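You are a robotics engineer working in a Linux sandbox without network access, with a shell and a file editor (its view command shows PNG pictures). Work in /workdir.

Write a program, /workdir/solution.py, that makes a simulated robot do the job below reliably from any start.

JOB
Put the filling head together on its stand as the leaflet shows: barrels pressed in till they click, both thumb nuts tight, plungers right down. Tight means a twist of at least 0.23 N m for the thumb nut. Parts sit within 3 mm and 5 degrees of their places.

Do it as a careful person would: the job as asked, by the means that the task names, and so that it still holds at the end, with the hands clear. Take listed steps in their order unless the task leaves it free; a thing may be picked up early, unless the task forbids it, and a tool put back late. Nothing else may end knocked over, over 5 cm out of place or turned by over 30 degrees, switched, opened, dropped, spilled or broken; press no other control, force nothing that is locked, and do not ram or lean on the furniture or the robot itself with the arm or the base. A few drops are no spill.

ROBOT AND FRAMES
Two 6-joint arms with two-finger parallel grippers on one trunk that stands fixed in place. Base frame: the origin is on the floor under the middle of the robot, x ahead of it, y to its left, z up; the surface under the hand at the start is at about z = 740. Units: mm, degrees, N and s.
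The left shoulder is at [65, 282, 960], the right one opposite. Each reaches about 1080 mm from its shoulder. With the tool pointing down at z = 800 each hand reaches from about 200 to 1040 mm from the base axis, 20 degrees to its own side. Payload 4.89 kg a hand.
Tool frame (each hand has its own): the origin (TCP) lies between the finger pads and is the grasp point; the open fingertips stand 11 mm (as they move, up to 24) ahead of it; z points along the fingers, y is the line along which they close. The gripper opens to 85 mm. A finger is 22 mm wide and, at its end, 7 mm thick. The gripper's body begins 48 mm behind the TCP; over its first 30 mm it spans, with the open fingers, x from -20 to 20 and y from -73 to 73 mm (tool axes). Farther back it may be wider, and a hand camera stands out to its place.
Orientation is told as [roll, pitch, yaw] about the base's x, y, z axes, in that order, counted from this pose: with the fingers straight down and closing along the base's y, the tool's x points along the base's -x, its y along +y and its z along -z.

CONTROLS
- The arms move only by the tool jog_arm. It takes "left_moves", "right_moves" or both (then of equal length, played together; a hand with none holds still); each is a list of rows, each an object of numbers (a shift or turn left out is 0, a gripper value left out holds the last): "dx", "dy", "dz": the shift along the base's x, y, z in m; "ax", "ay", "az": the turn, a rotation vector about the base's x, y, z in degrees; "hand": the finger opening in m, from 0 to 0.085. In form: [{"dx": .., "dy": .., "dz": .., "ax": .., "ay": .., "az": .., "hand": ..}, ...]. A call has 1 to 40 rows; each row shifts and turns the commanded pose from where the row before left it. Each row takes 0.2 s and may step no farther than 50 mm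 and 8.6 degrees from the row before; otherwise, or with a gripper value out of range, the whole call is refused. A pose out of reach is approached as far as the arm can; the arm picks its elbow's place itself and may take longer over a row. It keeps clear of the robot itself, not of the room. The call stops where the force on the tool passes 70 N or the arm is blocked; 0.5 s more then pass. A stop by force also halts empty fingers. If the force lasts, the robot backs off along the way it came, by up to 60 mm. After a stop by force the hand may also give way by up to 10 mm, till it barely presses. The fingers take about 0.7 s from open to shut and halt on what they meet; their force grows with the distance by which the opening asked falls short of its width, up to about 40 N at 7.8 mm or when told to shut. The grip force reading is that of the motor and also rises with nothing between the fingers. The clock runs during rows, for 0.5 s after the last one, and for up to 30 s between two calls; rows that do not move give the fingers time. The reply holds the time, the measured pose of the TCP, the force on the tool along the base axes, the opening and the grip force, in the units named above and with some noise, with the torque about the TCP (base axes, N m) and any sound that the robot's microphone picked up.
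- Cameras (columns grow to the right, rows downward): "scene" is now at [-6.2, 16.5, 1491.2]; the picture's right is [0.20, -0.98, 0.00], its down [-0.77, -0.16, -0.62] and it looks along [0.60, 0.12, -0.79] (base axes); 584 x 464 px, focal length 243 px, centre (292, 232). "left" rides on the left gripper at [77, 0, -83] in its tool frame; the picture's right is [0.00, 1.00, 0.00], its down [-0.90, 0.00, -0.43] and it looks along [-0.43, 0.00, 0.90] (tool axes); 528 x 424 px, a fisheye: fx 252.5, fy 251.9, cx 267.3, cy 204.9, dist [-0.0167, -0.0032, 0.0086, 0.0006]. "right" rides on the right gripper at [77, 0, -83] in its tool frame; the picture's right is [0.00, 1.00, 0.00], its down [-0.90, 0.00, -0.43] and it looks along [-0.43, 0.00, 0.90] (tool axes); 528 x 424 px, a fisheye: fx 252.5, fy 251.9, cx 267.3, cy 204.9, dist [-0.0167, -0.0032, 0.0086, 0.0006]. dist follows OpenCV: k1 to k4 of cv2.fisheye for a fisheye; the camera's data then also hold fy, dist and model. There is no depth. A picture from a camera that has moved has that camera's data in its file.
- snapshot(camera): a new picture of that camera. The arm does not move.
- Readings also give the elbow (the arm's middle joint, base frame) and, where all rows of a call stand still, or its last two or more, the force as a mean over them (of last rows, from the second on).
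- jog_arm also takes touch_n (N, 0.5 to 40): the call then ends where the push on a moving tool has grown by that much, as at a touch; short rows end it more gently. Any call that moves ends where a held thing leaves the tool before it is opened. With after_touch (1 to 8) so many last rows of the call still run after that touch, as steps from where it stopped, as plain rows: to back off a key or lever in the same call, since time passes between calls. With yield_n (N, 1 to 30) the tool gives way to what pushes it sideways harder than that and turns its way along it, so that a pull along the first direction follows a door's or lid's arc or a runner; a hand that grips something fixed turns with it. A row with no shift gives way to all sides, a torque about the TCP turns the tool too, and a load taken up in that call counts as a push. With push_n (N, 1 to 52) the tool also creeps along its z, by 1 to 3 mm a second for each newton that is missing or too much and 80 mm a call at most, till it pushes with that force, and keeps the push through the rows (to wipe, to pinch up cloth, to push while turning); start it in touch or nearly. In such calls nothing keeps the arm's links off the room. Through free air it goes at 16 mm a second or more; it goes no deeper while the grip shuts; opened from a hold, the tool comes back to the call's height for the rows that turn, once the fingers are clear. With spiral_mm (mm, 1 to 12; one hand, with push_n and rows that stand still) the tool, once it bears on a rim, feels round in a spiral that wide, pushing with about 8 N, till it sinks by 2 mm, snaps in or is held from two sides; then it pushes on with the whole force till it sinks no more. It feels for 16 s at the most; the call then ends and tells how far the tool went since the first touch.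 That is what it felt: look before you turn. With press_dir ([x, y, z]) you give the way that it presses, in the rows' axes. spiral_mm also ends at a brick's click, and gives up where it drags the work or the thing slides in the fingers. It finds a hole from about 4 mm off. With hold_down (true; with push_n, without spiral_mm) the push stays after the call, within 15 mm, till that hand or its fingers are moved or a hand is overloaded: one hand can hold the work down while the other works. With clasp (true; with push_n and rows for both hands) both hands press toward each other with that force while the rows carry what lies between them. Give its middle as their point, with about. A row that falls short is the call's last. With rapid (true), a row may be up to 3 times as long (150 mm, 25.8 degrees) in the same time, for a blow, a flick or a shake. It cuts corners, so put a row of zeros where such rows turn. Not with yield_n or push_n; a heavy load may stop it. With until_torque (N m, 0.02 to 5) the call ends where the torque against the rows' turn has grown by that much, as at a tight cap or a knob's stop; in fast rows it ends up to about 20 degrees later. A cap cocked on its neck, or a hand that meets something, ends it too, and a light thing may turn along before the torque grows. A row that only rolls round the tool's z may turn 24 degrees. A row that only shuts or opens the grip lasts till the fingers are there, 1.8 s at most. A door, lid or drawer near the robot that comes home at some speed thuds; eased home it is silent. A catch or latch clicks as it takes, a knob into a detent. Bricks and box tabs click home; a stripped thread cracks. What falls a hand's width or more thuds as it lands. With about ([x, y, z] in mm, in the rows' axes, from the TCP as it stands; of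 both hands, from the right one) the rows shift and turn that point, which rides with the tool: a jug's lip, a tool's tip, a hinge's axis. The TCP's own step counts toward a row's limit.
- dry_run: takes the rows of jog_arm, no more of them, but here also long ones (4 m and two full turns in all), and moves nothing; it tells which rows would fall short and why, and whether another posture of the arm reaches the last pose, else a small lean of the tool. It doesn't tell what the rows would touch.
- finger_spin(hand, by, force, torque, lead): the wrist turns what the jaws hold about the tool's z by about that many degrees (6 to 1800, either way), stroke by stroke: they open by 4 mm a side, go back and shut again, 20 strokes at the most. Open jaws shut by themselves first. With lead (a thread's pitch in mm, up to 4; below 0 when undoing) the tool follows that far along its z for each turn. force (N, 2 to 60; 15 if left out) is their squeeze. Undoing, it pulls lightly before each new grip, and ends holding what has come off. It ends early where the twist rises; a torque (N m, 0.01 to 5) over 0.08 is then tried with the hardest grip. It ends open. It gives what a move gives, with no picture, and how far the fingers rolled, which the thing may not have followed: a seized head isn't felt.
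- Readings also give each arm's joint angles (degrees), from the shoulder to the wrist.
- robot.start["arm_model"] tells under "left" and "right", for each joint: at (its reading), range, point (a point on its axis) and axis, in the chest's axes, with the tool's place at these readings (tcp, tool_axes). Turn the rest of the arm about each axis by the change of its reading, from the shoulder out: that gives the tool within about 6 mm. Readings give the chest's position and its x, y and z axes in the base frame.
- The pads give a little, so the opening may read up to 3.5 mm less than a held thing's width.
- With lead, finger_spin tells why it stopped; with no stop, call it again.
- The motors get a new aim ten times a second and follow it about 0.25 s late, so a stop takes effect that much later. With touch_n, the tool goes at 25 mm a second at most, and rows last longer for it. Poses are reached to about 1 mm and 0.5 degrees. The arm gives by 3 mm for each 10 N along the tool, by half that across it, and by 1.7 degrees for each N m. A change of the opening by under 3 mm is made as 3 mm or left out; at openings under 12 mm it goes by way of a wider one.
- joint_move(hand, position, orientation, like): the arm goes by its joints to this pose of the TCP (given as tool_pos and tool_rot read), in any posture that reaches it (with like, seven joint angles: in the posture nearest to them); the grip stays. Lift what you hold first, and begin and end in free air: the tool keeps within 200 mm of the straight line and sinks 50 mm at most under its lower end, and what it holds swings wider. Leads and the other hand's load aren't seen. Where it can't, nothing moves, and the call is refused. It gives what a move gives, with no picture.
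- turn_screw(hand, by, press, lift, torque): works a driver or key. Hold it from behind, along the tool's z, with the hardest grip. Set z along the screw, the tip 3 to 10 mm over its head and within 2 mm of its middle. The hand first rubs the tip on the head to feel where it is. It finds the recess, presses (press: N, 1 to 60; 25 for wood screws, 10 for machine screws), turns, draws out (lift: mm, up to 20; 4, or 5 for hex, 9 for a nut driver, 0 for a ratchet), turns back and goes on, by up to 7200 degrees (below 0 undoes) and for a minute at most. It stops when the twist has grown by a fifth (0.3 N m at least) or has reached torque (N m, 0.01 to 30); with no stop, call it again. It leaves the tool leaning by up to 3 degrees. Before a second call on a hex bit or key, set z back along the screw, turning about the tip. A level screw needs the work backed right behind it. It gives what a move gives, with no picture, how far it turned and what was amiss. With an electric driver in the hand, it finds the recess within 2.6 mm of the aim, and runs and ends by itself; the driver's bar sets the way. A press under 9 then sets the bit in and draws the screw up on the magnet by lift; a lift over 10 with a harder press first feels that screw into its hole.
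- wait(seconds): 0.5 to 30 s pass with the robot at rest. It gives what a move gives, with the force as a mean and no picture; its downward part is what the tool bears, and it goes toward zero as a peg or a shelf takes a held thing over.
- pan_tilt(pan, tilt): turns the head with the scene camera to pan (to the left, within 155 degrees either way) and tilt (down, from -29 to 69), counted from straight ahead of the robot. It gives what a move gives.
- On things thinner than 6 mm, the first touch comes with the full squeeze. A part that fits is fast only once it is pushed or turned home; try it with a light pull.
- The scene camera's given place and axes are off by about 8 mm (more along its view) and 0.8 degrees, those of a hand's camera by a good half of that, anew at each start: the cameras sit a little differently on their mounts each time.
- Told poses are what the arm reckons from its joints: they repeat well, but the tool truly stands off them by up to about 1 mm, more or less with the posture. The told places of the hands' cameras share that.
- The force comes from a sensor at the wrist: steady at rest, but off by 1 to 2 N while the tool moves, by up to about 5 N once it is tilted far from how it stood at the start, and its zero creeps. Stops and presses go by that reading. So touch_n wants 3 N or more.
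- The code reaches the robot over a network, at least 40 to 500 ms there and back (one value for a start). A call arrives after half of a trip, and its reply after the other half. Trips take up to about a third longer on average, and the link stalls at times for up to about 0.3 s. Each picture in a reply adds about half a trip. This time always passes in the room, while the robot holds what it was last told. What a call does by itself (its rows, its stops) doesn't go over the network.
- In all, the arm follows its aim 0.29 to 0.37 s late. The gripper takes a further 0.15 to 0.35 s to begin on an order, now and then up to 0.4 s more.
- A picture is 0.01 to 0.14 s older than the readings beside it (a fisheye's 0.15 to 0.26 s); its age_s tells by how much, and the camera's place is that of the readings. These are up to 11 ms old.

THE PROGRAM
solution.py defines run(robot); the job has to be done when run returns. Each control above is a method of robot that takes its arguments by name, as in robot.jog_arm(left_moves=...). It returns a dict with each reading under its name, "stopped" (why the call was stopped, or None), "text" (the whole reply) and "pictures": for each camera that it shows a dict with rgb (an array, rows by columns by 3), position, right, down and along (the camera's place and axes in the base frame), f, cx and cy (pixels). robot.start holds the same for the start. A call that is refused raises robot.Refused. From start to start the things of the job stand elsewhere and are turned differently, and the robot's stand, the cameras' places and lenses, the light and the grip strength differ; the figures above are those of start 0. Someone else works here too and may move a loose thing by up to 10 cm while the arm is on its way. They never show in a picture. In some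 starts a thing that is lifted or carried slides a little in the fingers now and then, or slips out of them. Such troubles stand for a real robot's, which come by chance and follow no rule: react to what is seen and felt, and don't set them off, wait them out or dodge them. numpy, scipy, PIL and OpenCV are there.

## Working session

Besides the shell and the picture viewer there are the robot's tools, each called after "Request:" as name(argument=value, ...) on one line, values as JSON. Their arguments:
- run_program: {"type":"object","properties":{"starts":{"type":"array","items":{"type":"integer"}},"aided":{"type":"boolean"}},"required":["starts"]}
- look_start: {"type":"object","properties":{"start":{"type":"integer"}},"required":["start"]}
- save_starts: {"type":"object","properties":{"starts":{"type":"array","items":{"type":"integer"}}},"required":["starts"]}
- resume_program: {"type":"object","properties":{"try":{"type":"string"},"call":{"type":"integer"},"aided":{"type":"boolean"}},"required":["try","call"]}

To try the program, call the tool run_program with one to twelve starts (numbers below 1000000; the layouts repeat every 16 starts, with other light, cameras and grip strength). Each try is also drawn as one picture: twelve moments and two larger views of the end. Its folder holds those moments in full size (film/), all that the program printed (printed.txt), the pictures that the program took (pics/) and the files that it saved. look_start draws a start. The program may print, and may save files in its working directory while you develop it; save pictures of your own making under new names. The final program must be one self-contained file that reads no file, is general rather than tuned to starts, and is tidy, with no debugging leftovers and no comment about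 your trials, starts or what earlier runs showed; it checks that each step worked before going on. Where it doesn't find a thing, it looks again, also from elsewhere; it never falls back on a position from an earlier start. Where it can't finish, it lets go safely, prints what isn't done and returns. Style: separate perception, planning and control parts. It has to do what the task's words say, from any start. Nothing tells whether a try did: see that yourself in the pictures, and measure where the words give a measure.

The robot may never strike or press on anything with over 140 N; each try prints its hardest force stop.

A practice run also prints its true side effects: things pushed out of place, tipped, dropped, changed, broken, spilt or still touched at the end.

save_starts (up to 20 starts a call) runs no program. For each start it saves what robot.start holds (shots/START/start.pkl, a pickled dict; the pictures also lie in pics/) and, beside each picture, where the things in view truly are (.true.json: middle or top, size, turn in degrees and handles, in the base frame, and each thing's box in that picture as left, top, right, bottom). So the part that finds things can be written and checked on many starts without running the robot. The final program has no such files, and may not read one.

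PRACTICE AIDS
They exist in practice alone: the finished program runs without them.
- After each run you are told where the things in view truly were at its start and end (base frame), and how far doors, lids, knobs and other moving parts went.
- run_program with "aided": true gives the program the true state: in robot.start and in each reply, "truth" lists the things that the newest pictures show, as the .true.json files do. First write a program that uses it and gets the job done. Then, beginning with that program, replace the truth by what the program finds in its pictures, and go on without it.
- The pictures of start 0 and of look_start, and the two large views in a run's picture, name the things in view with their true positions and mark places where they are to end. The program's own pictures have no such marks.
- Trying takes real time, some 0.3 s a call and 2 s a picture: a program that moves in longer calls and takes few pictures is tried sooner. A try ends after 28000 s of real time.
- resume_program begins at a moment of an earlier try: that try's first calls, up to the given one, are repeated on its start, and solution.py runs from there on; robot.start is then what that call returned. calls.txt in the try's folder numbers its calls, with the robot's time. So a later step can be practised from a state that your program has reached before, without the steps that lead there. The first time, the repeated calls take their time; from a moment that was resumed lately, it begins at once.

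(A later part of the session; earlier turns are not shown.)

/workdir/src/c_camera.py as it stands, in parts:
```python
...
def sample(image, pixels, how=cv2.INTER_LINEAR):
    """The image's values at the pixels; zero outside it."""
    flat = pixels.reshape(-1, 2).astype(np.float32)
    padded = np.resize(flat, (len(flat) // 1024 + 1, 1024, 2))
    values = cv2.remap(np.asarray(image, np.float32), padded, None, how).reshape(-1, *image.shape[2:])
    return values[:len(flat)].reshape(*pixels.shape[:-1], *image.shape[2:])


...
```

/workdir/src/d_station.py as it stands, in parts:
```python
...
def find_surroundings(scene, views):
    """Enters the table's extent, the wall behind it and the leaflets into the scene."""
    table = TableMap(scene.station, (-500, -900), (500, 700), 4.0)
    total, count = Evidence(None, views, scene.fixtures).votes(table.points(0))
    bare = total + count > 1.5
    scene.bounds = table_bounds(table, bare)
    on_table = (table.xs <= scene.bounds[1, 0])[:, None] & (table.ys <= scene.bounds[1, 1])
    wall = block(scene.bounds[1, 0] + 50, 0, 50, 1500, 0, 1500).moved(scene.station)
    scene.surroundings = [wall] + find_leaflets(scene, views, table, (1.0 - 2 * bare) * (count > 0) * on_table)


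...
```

```bash
cd /workdir && sed -i 's/reshape(\*pixels.shape\[:-1\], \*image.shape\[2:\])/reshape(pixels.shape[:-1] + image.shape[2:])/' src/c_camera.py && sed -i 's/scene.bounds = table_bounds(table, bare)/scene.bounds = table_bounds(table, total > 0.7 * count + 0.1)/' src/d_station.py && export OMP_NUM_THREADS=1; (python3 dev/t_parts.py "range(7)" 0 1 2 3 4 5 6 7 > tmp/o1.txt 2>&1 & sleep 1; python3 dev/t_parts.py "range(7)" 8 9 10 11 12 13 14 15 > tmp/o2.txt 2>&1; wait); cat tmp/o1.txt tmp/o2.txt | sed 's/array//g'
```

```text
--- 0 [-424. -900.  376.  608.] [(([257., -39., 133.]), -1.8), (([ 236., -607.,  133.]), -0.5)] [(([254., -39., 133.]), -2.0)]
   guide plate 0.67[0.3,-0.2,1] 0.60[3.7,-13.3,6]!! 
   plunger 1.16[0.2,-0.1,0] 1.15[0.2,0.0,0] 1.13[0.6,-0.4,1] 0.95[333.5,-52.5,94]!! 
   nozzle 0.84[0.4,-0.1,1] 0.74[23.4,2.1,14]!! 0.73[0.8,-0.7,2] 
   barrel 0.51[0.5,0.2,0] MISSING
   thumb nut 0.78[0.8,3.0,75]!! 0.76[0.9,4.1,74]!! 
   clutter [(-81, -445, 11, 15), (-43, -637, 29, 79), (-33, -779, 23, 57), (-39, 303, 13, 15), (13, -435, 17, 53), (39, -793, 23, 87), (251, -487, 87, 97)] t 2.3 10.2 1.5
--- 1 [-424. -900.  376.  608.] [(([256., -31., 133.]), -1.5), (([ 236., -605.,  133.]), -0.4)] [(([253., -31., 133.]), -1.0)]
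   guide plate 0.77[0.2,-0.4,1] 0.70[2.9,-14.8,4]!! 0.53[629.6,-16.2,12]!! 0.46[595.8,-18.3,3]!! 0.42[152.5,-9.3,9]!! 
   plunger 1.15[0.1,0.2,0] 1.14[0.2,-0.0,0] 1.13[0.3,0.6,0] 0.94[332.2,-27.9,114]!! 
   nozzle 0.86[0.2,-0.4,1] 0.86[0.5,0.0,2] 0.84[27.0,11.3,30]!! 
   barrel 0.52[20.8,-4.7,3]!! 0.49[0.9,-1.4,0] MISSING
   thumb nut 0.65[0.2,1.0,84]!! 0.59[1.3,1.3,61]!! 
   clutter [(-79, -441, 13, 19), (-45, -625, 27, 71), (-35, -779, 21, 57), (13, -409, 17, 23), (37, -793, 25, 87), (251, -495, 87, 105)] t 2.2 10.8 1.6
--- 2 [-424. -900.  372.  604.] [(([ 159., -110.,  133.]), -1.4), (([ 237., -604.,  133.]), -0.3)] [(([ 157., -110.,  133.]), -2.0)]
   guide plate 0.78[0.3,-0.8,1] 0.76[342.8,-18.1,5]!! 0.63[3.9,-11.1,26]!! 0.55[600.0,-11.0,9]!! 0.45[602.2,-17.0,4]!! 
   plunger 1.13[0.6,0.3,0] 1.12[1.0,-0.3,0] 1.11[0.8,-0.6,0] 0.92[337.5,-41.4,103]!! 0.81[367.0,-37.5,110]!! 0.80[339.2,-42.7,100]!! 0.80[307.2,-29.9,103]!! 0.77[332.8,-49.1,100]!! 
   nozzle 0.95[0.5,0.3,1] 0.87[0.3,0.2,2] 0.77[0.2,-0.9,1] 
   barrel 0.69[1.0,-0.8,3] 0.66[0.7,0.4,1] 0.50[0.9,-4.8,11]!! 
   thumb nut 0.72[1.5,3.5,86]!! 0.50[1.4,2.0,64]!! 
   clutter [(-99, -853, 17, 27), (-79, -445, 13, 15), (-35, -639, 37, 85), (-31, -777, 25, 59), (13, -435, 17, 53), (39, -793, 27, 87), (221, 89, 41, 17), (279, -413, 59, 23)] t 2.3 11.7 1.4
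--- 3 [-424. -900.  376.  604.] [(([247., -20., 133.]), 2.9), (([ 236., -605.,  133.]), -0.3)] [(([244., -20., 133.]), 3.0)]
   guide plate 0.82[0.2,-0.4,2] 0.67[4.9,-14.0,2]!! 0.67[606.1,-15.4,9]!! 0.50[152.8,-10.3,6]!! 
   plunger 1.13[0.9,0.2,1] 1.11[0.7,0.9,0] 1.08[1.4,0.9,0] 0.94[320.0,-42.3,100]!! 
   nozzle 0.82[31.4,0.1,6]!! 0.81[27.7,5.3,30]!! 0.70[26.6,13.2,49]!! 
   barrel 0.55[2.6,-2.9,9]!! 0.53[1.0,-0.7,2] MISSING
   thumb nut 0.77[1.8,2.3,59]!! 0.64[2.1,2.1,67]!! 
   clutter [(-83, -443, 13, 17), (-39, -689, 33, 131), (13, -437, 13, 51), (37, -793, 25, 87), (251, -505, 87, 111), (281, 183, 45, 15)] t 2.3 11.8 1.7
--- 4 [-424. -900.  372.  604.] [(([247., -96., 133.]), 0.5), (([ 236., -607.,  133.]), -0.4)] [(([244., -95., 133.]), 1.0)]
   guide plate 0.88[0.1,-0.3,1] 0.78[414.5,-15.4,2]!! 0.75[4.3,-14.6,11]!! 0.71[593.2,-22.2,2]!! 0.48[690.2,-13.2,8]!! 
   plunger 1.13[0.4,0.8,0] 1.11[0.2,0.0,0] 1.10[1.0,-0.6,1] 0.94[333.8,-29.2,124]!! 0.75[431.1,-57.0,92]!! 
   nozzle 0.75[22.5,-6.2,14]!! 0.74[0.8,0.6,1] 0.62[28.1,7.6,26]!! 
   barrel 0.51[0.4,0.8,3] 0.49[1.3,-1.8,4]!! MISSING
   thumb nut 0.57[0.2,2.3,69]!! 0.53[0.3,1.6,70]!! 
   clutter [(-97, -853, 15, 27), (-79, -445, 13, 19), (-37, -693, 35, 139), (13, -435, 17, 53), (37, -793, 25, 87), (249, -487, 89, 97), (287, 103, 59, 19)] t 2.5 11.7 1.5
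--- 5 [-424. -900.  376.  604.] [(([238., -21., 133.]), -0.8), (([ 235., -605.,  133.]), -0.3)] [(([235., -20., 133.]), -1.0)]
   guide plate 0.80[0.4,-0.5,1] 0.77[631.2,-16.7,8]!! 0.69[2.9,-10.3,16]!! 
   plunger 1.11[0.2,0.6,0] 1.09[0.2,0.3,0] 1.09[0.6,0.0,0] 0.95[318.7,-43.8,101]!! 
   nozzle 0.87[1.1,-0.5,3] 0.73[24.6,6.1,15]!! 0.62[23.1,2.8,14]!! 
   barrel 0.59[0.7,-4.0,10]!! MISSING
   thumb nut 0.78[0.3,2.6,75]!! 0.73[1.2,1.2,89]!! 
   clutter [(-101, -849, 15, 19), (-81, -445, 11, 19), (-43, -635, 29, 81), (-33, -777, 23, 55), (13, -437, 17, 55), (39, -821, 23, 59), (39, -735, 23, 29), (253, -485, 85, 95), (245, 263, 29, 11)] t 2.4 11.2 1.6
--- 6 [-424. -900.  376.  604.] [(([238., -84., 133.]), -0.2), (([ 236., -605.,  133.]), -0.3)] [(([235., -82., 133.]), 0.0)]
   guide plate 0.79[0.2,-0.1,1] 0.68[627.6,-13.3,2]!! 0.63[8.2,-14.4,2]!! 0.56[588.9,-15.2,2]!! 
   plunger 1.16[0.2,0.5,0] 1.16[0.2,-0.2,0] 1.15[0.4,-0.2,0] 0.95[303.4,-39.8,107]!! 
   nozzle 0.89[0.3,-0.2,1] 0.79[25.1,10.6,36]!! 0.67[27.8,6.6,29]!! 
   barrel 0.58[21.1,1.3,4]!! 0.50[0.5,-1.9,2] 0.49[4.2,1.4,25]!! 
   thumb nut 0.76[0.6,3.1,79]!! 0.61[1.1,0.5,67]!! 
   clutter [(-79, -445, 13, 15), (-41, -635, 31, 81), (-35, -781, 21, 55), (13, -413, 17, 31), (39, -825, 23, 55), (39, -735, 23, 29), (251, -485, 87, 95)] t 2.4 11.6 1.6
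--- 7 [-424. -900.  376.  604.] [(([252., -17., 133.]), 3.5), (([ 236., -607.,  133.]), -0.4)] [(([250., -17., 133.]), 4.0)]
   guide plate 0.80[0.3,-0.3,3] 0.73[1.6,-13.2,7]!! 0.45[637.9,-19.2,10]!! 0.45[151.8,-9.5,6]!! 
   plunger 1.12[0.2,0.5,0] 1.11[0.1,0.2,0] 1.09[0.3,-0.5,0] 0.95[328.4,-25.9,114]!! 
   nozzle 0.81[0.7,-0.1,2] 0.80[0.3,-0.6,1] 0.74[21.7,4.4,5]!! 
   barrel  MISSING
   thumb nut 0.79[0.4,3.9,79]!! MISSING
   clutter [(-97, -855, 15, 25), (-79, -443, 13, 17), (-37, -695, 35, 141), (13, -437, 17, 51), (39, -793, 23, 87), (251, -485, 87, 95)] t 2.4 11.1 1.6
--- 8 [-424. -900.  376.  604.] [(([227., -27., 133.]), 7.1), (([ 238., -605.,  133.]), 0.1)] [(([225., -27., 133.]), 7.0)]
   guide plate 0.83[0.3,-0.5,2] 0.70[3.1,-11.0,4]!! 0.67[608.4,-24.9,4]!! 0.44[155.4,-10.5,12]!! 
   plunger 1.14[0.8,0.6,1] 1.13[0.7,-0.1,1] 1.12[0.8,0.5,0] 0.94[356.2,-28.4,117]!! 
   nozzle 0.77[28.7,5.8,21]!! 0.76[0.8,-1.3,2] 0.71[27.1,1.1,10]!! 
   barrel 0.79[38.7,-0.6,30]!! 0.49[0.3,-0.3,2] 0.44[1.8,-0.5,3] 
   thumb nut 0.82[0.5,2.6,84]!! 0.79[1.1,1.7,75]!! 
   clutter [(-99, -855, 17, 25), (-83, -445, 13, 19), (-37, -637, 35, 79), (-33, -781, 23, 55), (-47, 187, 13, 23), (13, -441, 17, 51), (39, -793, 23, 87), (227, 157, 79, 41), (253, -483, 85, 93)] t 2.5 11.3 1.5
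--- 9 [-424. -900.  376.  604.] [(([ 182., -129.,  133.]), -6.6), (([ 236., -604.,  133.]), 0.2)] [(([ 180., -129.,  133.]), -7.0)]
   guide plate 0.72[0.1,-1.0,4]!! 0.63[3.9,-14.2,4]!! 0.40[152.6,-9.8,9]!! 
   plunger 1.12[0.3,-0.1,0] 1.10[0.6,-0.2,0] 1.10[1.0,0.6,1] 0.94[306.8,-33.0,117]!! 
   nozzle 0.85[1.0,-0.2,1] 0.74[1.1,0.0,4] 0.70[20.7,2.9,9]!! 
   barrel 0.59[0.7,-1.0,0] MISSING
   thumb nut 0.69[1.7,1.0,66]!! 0.63[1.3,2.9,65]!! 
   clutter [(-81, -447, 11, 17), (-45, -627, 27, 69), (-35, -783, 21, 53), (13, -437, 17, 51), (39, -827, 23, 53), (39, -739, 23, 29), (249, 61, 53, 25)] t 2.2 10.4 1.4
--- 10 [-424. -900.  376.  608.] [(([236., -78., 133.]), 0.4), (([ 236., -606.,  133.]), 0.1)] [(([233., -77., 133.]), 0.0)]
   guide plate 0.88[618.8,-16.6,9]!! 0.85[0.3,-0.4,1] 0.75[3.1,-13.1,9]!! 
   plunger 1.14[0.1,0.2,0] 1.12[0.1,0.3,0] 1.12[0.2,0.3,0] 0.92[350.7,-25.8,122]!! 0.89[351.6,-59.2,93]!! 0.86[395.5,-65.8,83]!! 
   nozzle 0.89[0.9,-0.4,2] 0.80[22.7,-0.5,3]!! 0.75[0.6,-0.8,1] 
   barrel 0.46[1.0,-0.6,2] 0.42[1.9,-3.1,5]!! MISSING
   thumb nut 0.75[1.6,4.4,55]!! 0.66[1.1,3.0,76]!! 
   clutter [(-99, -855, 17, 25), (-81, -443, 15, 21), (-35, -695, 37, 141), (13, -435, 17, 53), (41, -793, 25, 87), (171, -405, 11, 11), (279, -419, 59, 29), (299, -503, 35, 45), (309, 121, 25, 17), (323, -617, 11, 11)] t 2.2 10.7 1.4
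--- 11 [-424. -900.  372.  604.] [(([225., -41., 133.]), 3.0), (([ 236., -607.,  133.]), -0.1)] [(([223., -41., 133.]), 3.0)]
   guide plate 0.83[628.5,-17.9,3]!! 0.79[0.1,-0.5,1] 0.77[448.6,-18.5,15]!! 0.77[399.3,-14.7,7]!! 0.69[2.5,-11.6,1]!! 
   plunger 1.14[0.5,0.1,0] 1.14[0.2,0.1,0] 1.12[0.0,-0.2,0] 0.92[354.8,-43.1,104]!! 
   nozzle 0.91[0.6,-0.4,2] 0.75[32.3,14.9,40]!! 0.75[20.7,-0.4,3]!! 
   barrel 0.48[0.7,-0.1,1] 0.45[0.7,-1.6,5]!! 0.44[0.9,-0.3,0] 
   thumb nut 0.43[0.8,2.2,68]!! MISSING
   clutter [(-83, -445, 13, 15), (-37, -695, 35, 141), (-45, -185, 11, 11), (11, -437, 19, 55), (37, -793, 25, 87), (181, -411, 21, 17), (239, 159, 75, 19), (277, -443, 57, 53), (281, -565, 53, 75)] t 2.2 11.9 1.5
--- 12 [-424. -900.  372.  608.] [(([255.,  26., 133.]), -0.1), (([ 237., -612.,  133.]), -0.4)] [(([252.,  26., 133.]), 0.0)]
   guide plate 0.83[595.1,-22.7,8]!! 0.77[0.4,-0.9,2] 0.65[2.8,-8.4,7]!! 0.49[501.5,-13.5,4]!! 
   plunger 1.12[0.3,0.2,0] 1.11[0.5,-0.1,0] 1.10[0.6,0.1,0] 0.92[333.7,-28.3,113]!! 
   nozzle 0.79[30.6,6.3,25]!! 0.79[28.2,5.6,5]!! 0.76[0.6,-0.3,2] 
   barrel 0.65[1.1,-0.0,0] 0.54[1.2,-2.9,2]!! 0.50[0.6,-2.8,10]!! 
   thumb nut 0.73[1.2,2.2,64]!! 0.53[1.7,3.2,56]!! 
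   clutter [(-99, -853, 17, 27), (-79, -447, 13, 17), (-37, -695, 35, 141), (13, -439, 17, 53), (37, -793, 25, 87), (281, -503, 57, 109)] t 2.4 11.2 1.6
--- 13 [-424. -900.  376.  608.] [(([253.,   7., 133.]), 1.7), (([ 237., -606.,  133.]), -0.4)] [(([250.,   6., 133.]), 2.0)]
   guide plate 0.76[0.2,-0.5,2] 0.66[4.6,-13.9,3]!! 0.48[152.7,-9.5,6]!! 0.45[627.8,-17.6,12]!! 
   plunger 1.13[0.5,0.6,0] 1.11[0.3,0.1,0] 1.11[0.6,0.4,0] 0.94[335.0,-38.0,101]!! 
   nozzle 0.77[29.2,3.5,5]!! 0.72[29.4,3.6,12]!! 0.69[19.9,-0.6,6]!! 
   barrel 0.46[1.0,-1.5,3] MISSING
   thumb nut 0.78[0.8,2.6,74]!! 0.68[0.8,3.2,89]!! 
   clutter [(-99, -855, 17, 25), (-81, -445, 11, 15), (-37, -625, 35, 71), (-33, -783, 23, 53), (13, -437, 17, 51), (41, -795, 25, 85), (253, -483, 85, 93), (285, 211, 25, 15)] t 2.4 10.8 1.4
--- 14 [-424. -900.  368.  604.] [(([258.,  46., 133.]), 1.3), (([ 236., -606.,  133.]), -0.3)] [(([255.,  46., 133.]), 1.0)]
   guide plate 0.80[587.8,-14.1,4]!! 0.76[458.0,-16.3,10]!! 0.76[605.4,-17.0,4]!! 0.75[0.1,-0.3,1] 0.61[6.3,-10.3,26]!! 
   plunger 1.15[0.3,0.2,0] 1.14[0.1,0.7,0] 1.13[0.2,0.9,0] 0.94[310.1,-34.5,113]!! 
   nozzle 0.81[0.8,-0.3,0] 0.81[1.1,-0.4,2] 0.78[12.6,4.6,17]!! 
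   barrel 0.84[0.3,-0.2,1] 0.53[0.7,-0.4,0] 0.47[0.7,-0.5,1] 
   thumb nut 0.80[2.1,4.8,49]!! 0.64[1.6,1.9,70]!! 
   clutter [(-101, -855, 15, 25), (-79, -445, 13, 15), (-37, -695, 35, 141), (13, -435, 17, 53), (39, -793, 27, 87), (275, -483, 63, 93), (289, -141, 53, 23)] t 2.2 11.0 1.8
--- 15 [-424. -900.  372.  604.] [(([251., -56., 133.]), 2.9), (([ 236., -605.,  133.]), -0.1)] [(([248., -55., 133.]), 3.0)]
   guide plate 0.82[602.5,-17.9,4]!! 0.77[0.0,-0.3,2] 0.65[608.5,-13.9,5]!! 0.63[3.0,-10.5,4]!! 
   plunger 1.16[0.4,-0.1,0] 1.15[0.3,-0.1,0] 1.14[0.3,-0.2,0] 0.94[303.7,-38.5,112]!! 
   nozzle 0.85[0.6,-0.6,1] 0.84[31.2,3.7,13]!! 0.83[0.9,-0.7,2] 
   barrel 0.46[0.1,-0.1,1] 0.42[0.4,0.7,2] MISSING
   thumb nut 0.77[1.6,2.6,61]!! 0.49[0.8,3.0,85]!! 
   clutter [(-81, -445, 15, 19), (-37, -695, 35, 141), (11, -437, 19, 55), (41, -793, 25, 87), (263, 145, 75, 21), (267, -433, 71, 43), (301, -551, 33, 37)] t 2.3 11.7 1.7
```

```bash
cd /workdir && ls -la . src dev && wc -l src/*.py && cat src/a_math.py
```

```text
.:
total 68
drwxr-xr-x  9 agent agent  4096 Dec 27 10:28 .
drwxr-xr-x 22 root  root   4096 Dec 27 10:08 ..
drwxr-xr-x  2 agent agent  4096 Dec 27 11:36 dev
drwxr-xr-x  2 agent agent  4096 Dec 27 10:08 pics
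drwxr-xr-x 25 agent agent  4096 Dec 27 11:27 runs
drwxr-xr-x 18 agent agent  4096 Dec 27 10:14 shots
-rw-r--r--  1 agent agent 25447 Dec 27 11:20 solution.py
drwxr-xr-x  2 agent agent  4096 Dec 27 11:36 src
drwxr-xr-x  3 agent agent  4096 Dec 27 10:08 start0
drwxr-xr-x  2 agent agent  4096 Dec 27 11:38 tmp

dev:
total 76
drwxr-xr-x 2 agent agent 4096 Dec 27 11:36 .
drwxr-xr-x 9 agent agent 4096 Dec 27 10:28 ..
-rw-r--r-- 1 agent agent 1537 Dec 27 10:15 base0.py
-rw-r--r-- 1 agent agent  360 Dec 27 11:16 build.py
-rw-r--r-- 1 agent agent 1667 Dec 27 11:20 collect.py
-rw-r--r-- 1 agent agent 4571 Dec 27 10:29 exp_base.py
-rw-r--r-- 1 agent agent 6821 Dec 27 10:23 fitgeo.py
-rw-r--r-- 1 agent agent  773 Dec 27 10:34 gr.py
-rw-r--r-- 1 agent agent 2211 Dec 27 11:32 lib.py
-rw-r--r-- 1 agent agent  745 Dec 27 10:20 mont.py
-rw-r--r-- 1 agent agent 1615 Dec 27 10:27 ortho.py
-rw-r--r-- 1 agent agent  329 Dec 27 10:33 pk.py
-rw-r--r-- 1 agent agent  623 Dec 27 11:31 t_cal.py
-rw-r--r-- 1 agent agent  387 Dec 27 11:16 t_coarse.py
-rw-r--r-- 1 agent agent 1553 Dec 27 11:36 t_parts.py
-rw-r--r-- 1 agent agent 4701 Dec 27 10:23 tri.py

src:
total 68
drwxr-xr-x 2 agent agent  4096 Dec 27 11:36 .
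drwxr-xr-x 9 agent agent  4096 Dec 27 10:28 ..
-rw-r--r-- 1 agent agent  8617 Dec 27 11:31 a_math.py
-rw-r--r-- 1 agent agent  6506 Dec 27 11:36 b_models.py
-rw-r--r-- 1 agent agent 10064 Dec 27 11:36 c_camera.py
-rw-r--r-- 1 agent agent  8839 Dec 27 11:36 d_station.py
-rw-r--r-- 1 agent agent  5146 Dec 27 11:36 e_parts.py
-rw-r--r-- 1 agent agent  4663 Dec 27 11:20 k_arm.py
  237 src/a_math.py
  144 src/b_models.py
  200 src/c_camera.py
  172 src/d_station.py
  104 src/e_parts.py
   92 src/k_arm.py
  949 total
"""Puts the filling head together on its stand: nozzles, barrels, guide plate, thumb nuts, plungers.

The file runs from geometry and models through perception and planning to control and the job itself.
Lengths are in mm and angles in degrees, in the robot's base frame unless a name says otherwise.
"""
from collections import namedtuple
from functools import cached_property, lru_cache
from itertools import product

import cv2
import numpy as np
from scipy.spatial.transform import Rotation

# ======================================================================================================
# Geometry
# ======================================================================================================

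X, Y, Z = np.eye(3)
TOOL_DOWN = np.diag([-1.0, 1.0, -1.0])


def norm(v):
    return np.sqrt(np.sum(np.square(v), axis=-1))


def unit(v):
    v = np.asarray(v, float)
    return v / (norm(v)[..., None] + 1e-12)


def cross(a, b):
    return np.array([a[1] * b[2] - a[2] * b[1], a[2] * b[0] - a[0] * b[2], a[0] * b[1] - a[1] * b[0]])


def turn(rotation_vector):
    return cv2.Rodrigues(np.radians(np.asarray(rotation_vector, float)))[0]


def rotvec(matrix):
    return Rotation.from_matrix(matrix).as_rotvec(degrees=True)


def heading(deg):
    return np.array([np.cos(np.radians(deg)), np.sin(np.radians(deg)), 0.0])


def bearing(v):
    return float(np.degrees(np.arctan2(v[1], v[0])))


def angle(a, b):
    return float(np.degrees(np.arctan2(norm(cross(a, b)), np.dot(a, b))))


def angle_about(a, b, axis):
    return float(np.degrees(np.arctan2(cross(a, b) @ axis, a @ b - (a @ axis) * (b @ axis))))


def wrap(deg):
    return (deg + 180.0) % 360.0 - 180.0


def swing(a, b):
    """The shortest rotation that takes direction a to direction b."""
    axis = cross(a, b)
    return turn((unit(axis) if norm(axis) > 1e-9 else axes_along(a)[:, 0]) * angle(a, b))


def axes_from(z, y):
    """Right-handed axes (as columns) with this z and, as nearly as can be, this y."""
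    z = unit(z)
    x = unit(cross(y, z))
    return np.column_stack([x, cross(z, x), z])


def axes_along(z):
    return axes_from(z, Y if abs(unit(z)[1]) < 0.8 else X)


def spread(half, spacing):
    """Evenly spaced values that fill the span from -half to half, about so far apart."""
    count = max(1, int(round(2 * half / spacing)))
    return ((np.arange(count) + 0.5) / count * 2 - 1) * half


def grid(*values):
    return np.stack(np.meshgrid(*values, indexing="ij"), axis=-1).reshape(-1, len(values))


class Pose:
    """A rigid placement: position p, and axes as the columns of R."""

    def __init__(self, p=(0, 0, 0), R=None):
        self.p = np.array(p, float)
        self.R = np.eye(3) if R is None else np.array(R, float)

    def __mul__(self, other):
        return Pose(self.p + self.R @ other.p, self.R @ other.R)

    def inverse(self):
        return Pose(-self.R.T @ self.p, self.R.T)

    def to_world(self, points):
        return np.asarray(points, float) @ self.R.T + self.p

    def to_local(self, points):
        return (np.asarray(points, float) - self.p) @ self.R

    def shifted(self, shift):
        return Pose(self.p + shift, self.R)

    def nudged(self, step):
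        """Moved by step[:3] and turned by step[3:], both in its own axes."""
        return self * Pose(step[:3], turn(step[3:6]))

    @property
    def axis(self):
        return self.R[:, 2]


class Solid:
    """A convex body about its middle; half holds its half sizes along its own axes."""

    def __init__(self, pose, half):
        self.pose, self.half = pose, np.array(half, float)

    def moved(self, pose):
        return type(self)(pose * self.pose, self.half)

    def grown(self, margin):
        return type(self)(self.pose, self.half + margin)

    @cached_property
    def corners(self):
        return self.pose.to_world(grid(*[(-1, 1)] * 3) * self.half)

    def distance(self, points):
        """From each point to the surface; below zero inside."""
        excess = self._excess(self.pose.to_local(points))
        return norm(np.maximum(excess, 0)) + np.minimum(excess.max(axis=-1), 0)

    def entry(self, eye, rays):
        """How many lengths of each ray lie between the eye and the body; infinite where it misses."""
        near, far = self._span(self.pose.to_local(eye), rays @ self.pose.R + 1e-12)
        return np.where((near < far) & (far > 0), near, np.inf)

    def edges(self, eye, spacing):
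        """Points on its edges and outline as seen from the eye, and the edges' directions there."""
        points, tangents = self._edges(self.pose.to_local(eye), spacing)
        return self.pose.to_world(points), tangents @ self.pose.R.T


class Box(Solid):
    def _excess(self, points):
        return np.abs(points) - self.half

    def _span(self, eye, rays):
        a, b = (-self.half - eye) / rays, (self.half - eye) / rays
        return np.minimum(a, b).max(axis=-1), np.maximum(a, b).min(axis=-1)

    def _edges(self, eye, spacing):
        lines = [grid(*[spread(h, spacing) if k == along else (-h, h) for k, h in enumerate(self.half)])
                 for along in range(3)]
        return np.vstack(lines), np.repeat(np.eye(3), [len(line) for line in lines], axis=0)

    def skin(self, spacing):
        points = grid(*[np.linspace(-h, h, int(np.ceil(2 * h / spacing)) + 1) for h in self.half])
        return self.pose.to_world(points[self._excess(points).max(axis=1) > -1e-6])


class Cylinder(Solid):
    def _excess(self, points):
        return np.stack([norm(points[..., :2]) - self.half[0], np.abs(points[..., 2]) - self.half[2]], axis=-1)

    def _span(self, eye, rays):
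        radius, _, length = self.half
        a, b = np.sum(rays[..., :2] ** 2, axis=-1), rays[..., :2] @ eye[:2]
        root = np.sqrt(np.maximum(b * b - a * (eye[:2] @ eye[:2] - radius ** 2), 0))
        low, high = (-length - eye[2]) / rays[..., 2], (length - eye[2]) / rays[..., 2]
        return (np.maximum((-b - root) / a, np.minimum(low, high)),
                np.minimum((-b + root) / a, np.maximum(low, high)))

    def _ring(self, spacing):
        phase = np.radians(spread(180, min(45, np.degrees(spacing / self.half[0]))))
        return np.column_stack([np.cos(phase), np.sin(phase), 0 * phase])

    def _edges(self, eye, spacing):
        radius, _, length = self.half
        ring, heights = self._ring(spacing), np.outer(spread(length, spacing), Z)
        aside = np.degrees(np.arccos(min(1.0, radius / (norm(eye[:2]) + 1e-9))))
        rims = [radius * ring + end * length * Z for end in (-1, 1)]
        flanks = [heights + radius * heading(bearing(eye) + side * aside) for side in (-1, 1)]
        return np.vstack(rims + flanks), np.vstack([np.cross(Z, ring)] * 2 + [np.tile(Z, (2 * len(heights), 1))])

    def skin(self, spacing):
        radius, _, length = self.half
        heights = np.linspace(-length, length, int(np.ceil(2 * length / spacing)) + 1)
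        wall = [radius * self._ring(spacing) + z * Z for z in heights]
        caps = [r * self._ring(spacing * radius / r) + z * Z
                for r in np.arange(radius - spacing, 1, -spacing) for z in (-length, length)]
        return self.pose.to_world(np.vstack(wall + caps))


def block(x, y, half_x, half_y, bottom, top):
    return Box(Pose([x, y, (bottom + top) / 2]), [half_x, half_y, (top - bottom) / 2])


def post(x, y, radius, bottom, top):
    return Cylinder(Pose([x, y, (bottom + top) / 2]), [radius, radius, (top - bottom) / 2])


def placed(solids, pose):
    return [solid.moved(pose) for solid in solids]


def unhidden(points, eye, solids):
    """Which points the eye sees past the solids; one that lies on a solid's surface counts as seen."""
    rays = points - eye
    limit = 1 - 0.6 / norm(rays)
    seen = np.ones(len(points), bool)
    for solid in solids:
        seen &= solid.grown(-0.05).entry(eye, rays) > limit
    return seen


def robust_step(residuals, values, prior, spreads, scale):
    """Improves the values of a nearly linear least-squares problem that has outliers and a Gaussian prior."""
    errors = residuals(values)
    slopes = np.column_stack([(residuals(values + 0.01 * e) - errors) / 0.01 for e in np.eye(len(values))])
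    stiffness, step = (scale / np.asarray(spreads, float)) ** 2, np.zeros(len(values))
    for width in scale * np.array([4, 3, 2, 1.5, 1, 1, 1, 1]):
        weighted = slopes / (1 + ((errors + slopes @ step) / width) ** 2)[:, None]
        step = np.linalg.solve(weighted.T @ slopes + np.diag(stiffness),
                               -weighted.T @ errors - stiffness * (values - prior))
    return values + step
```

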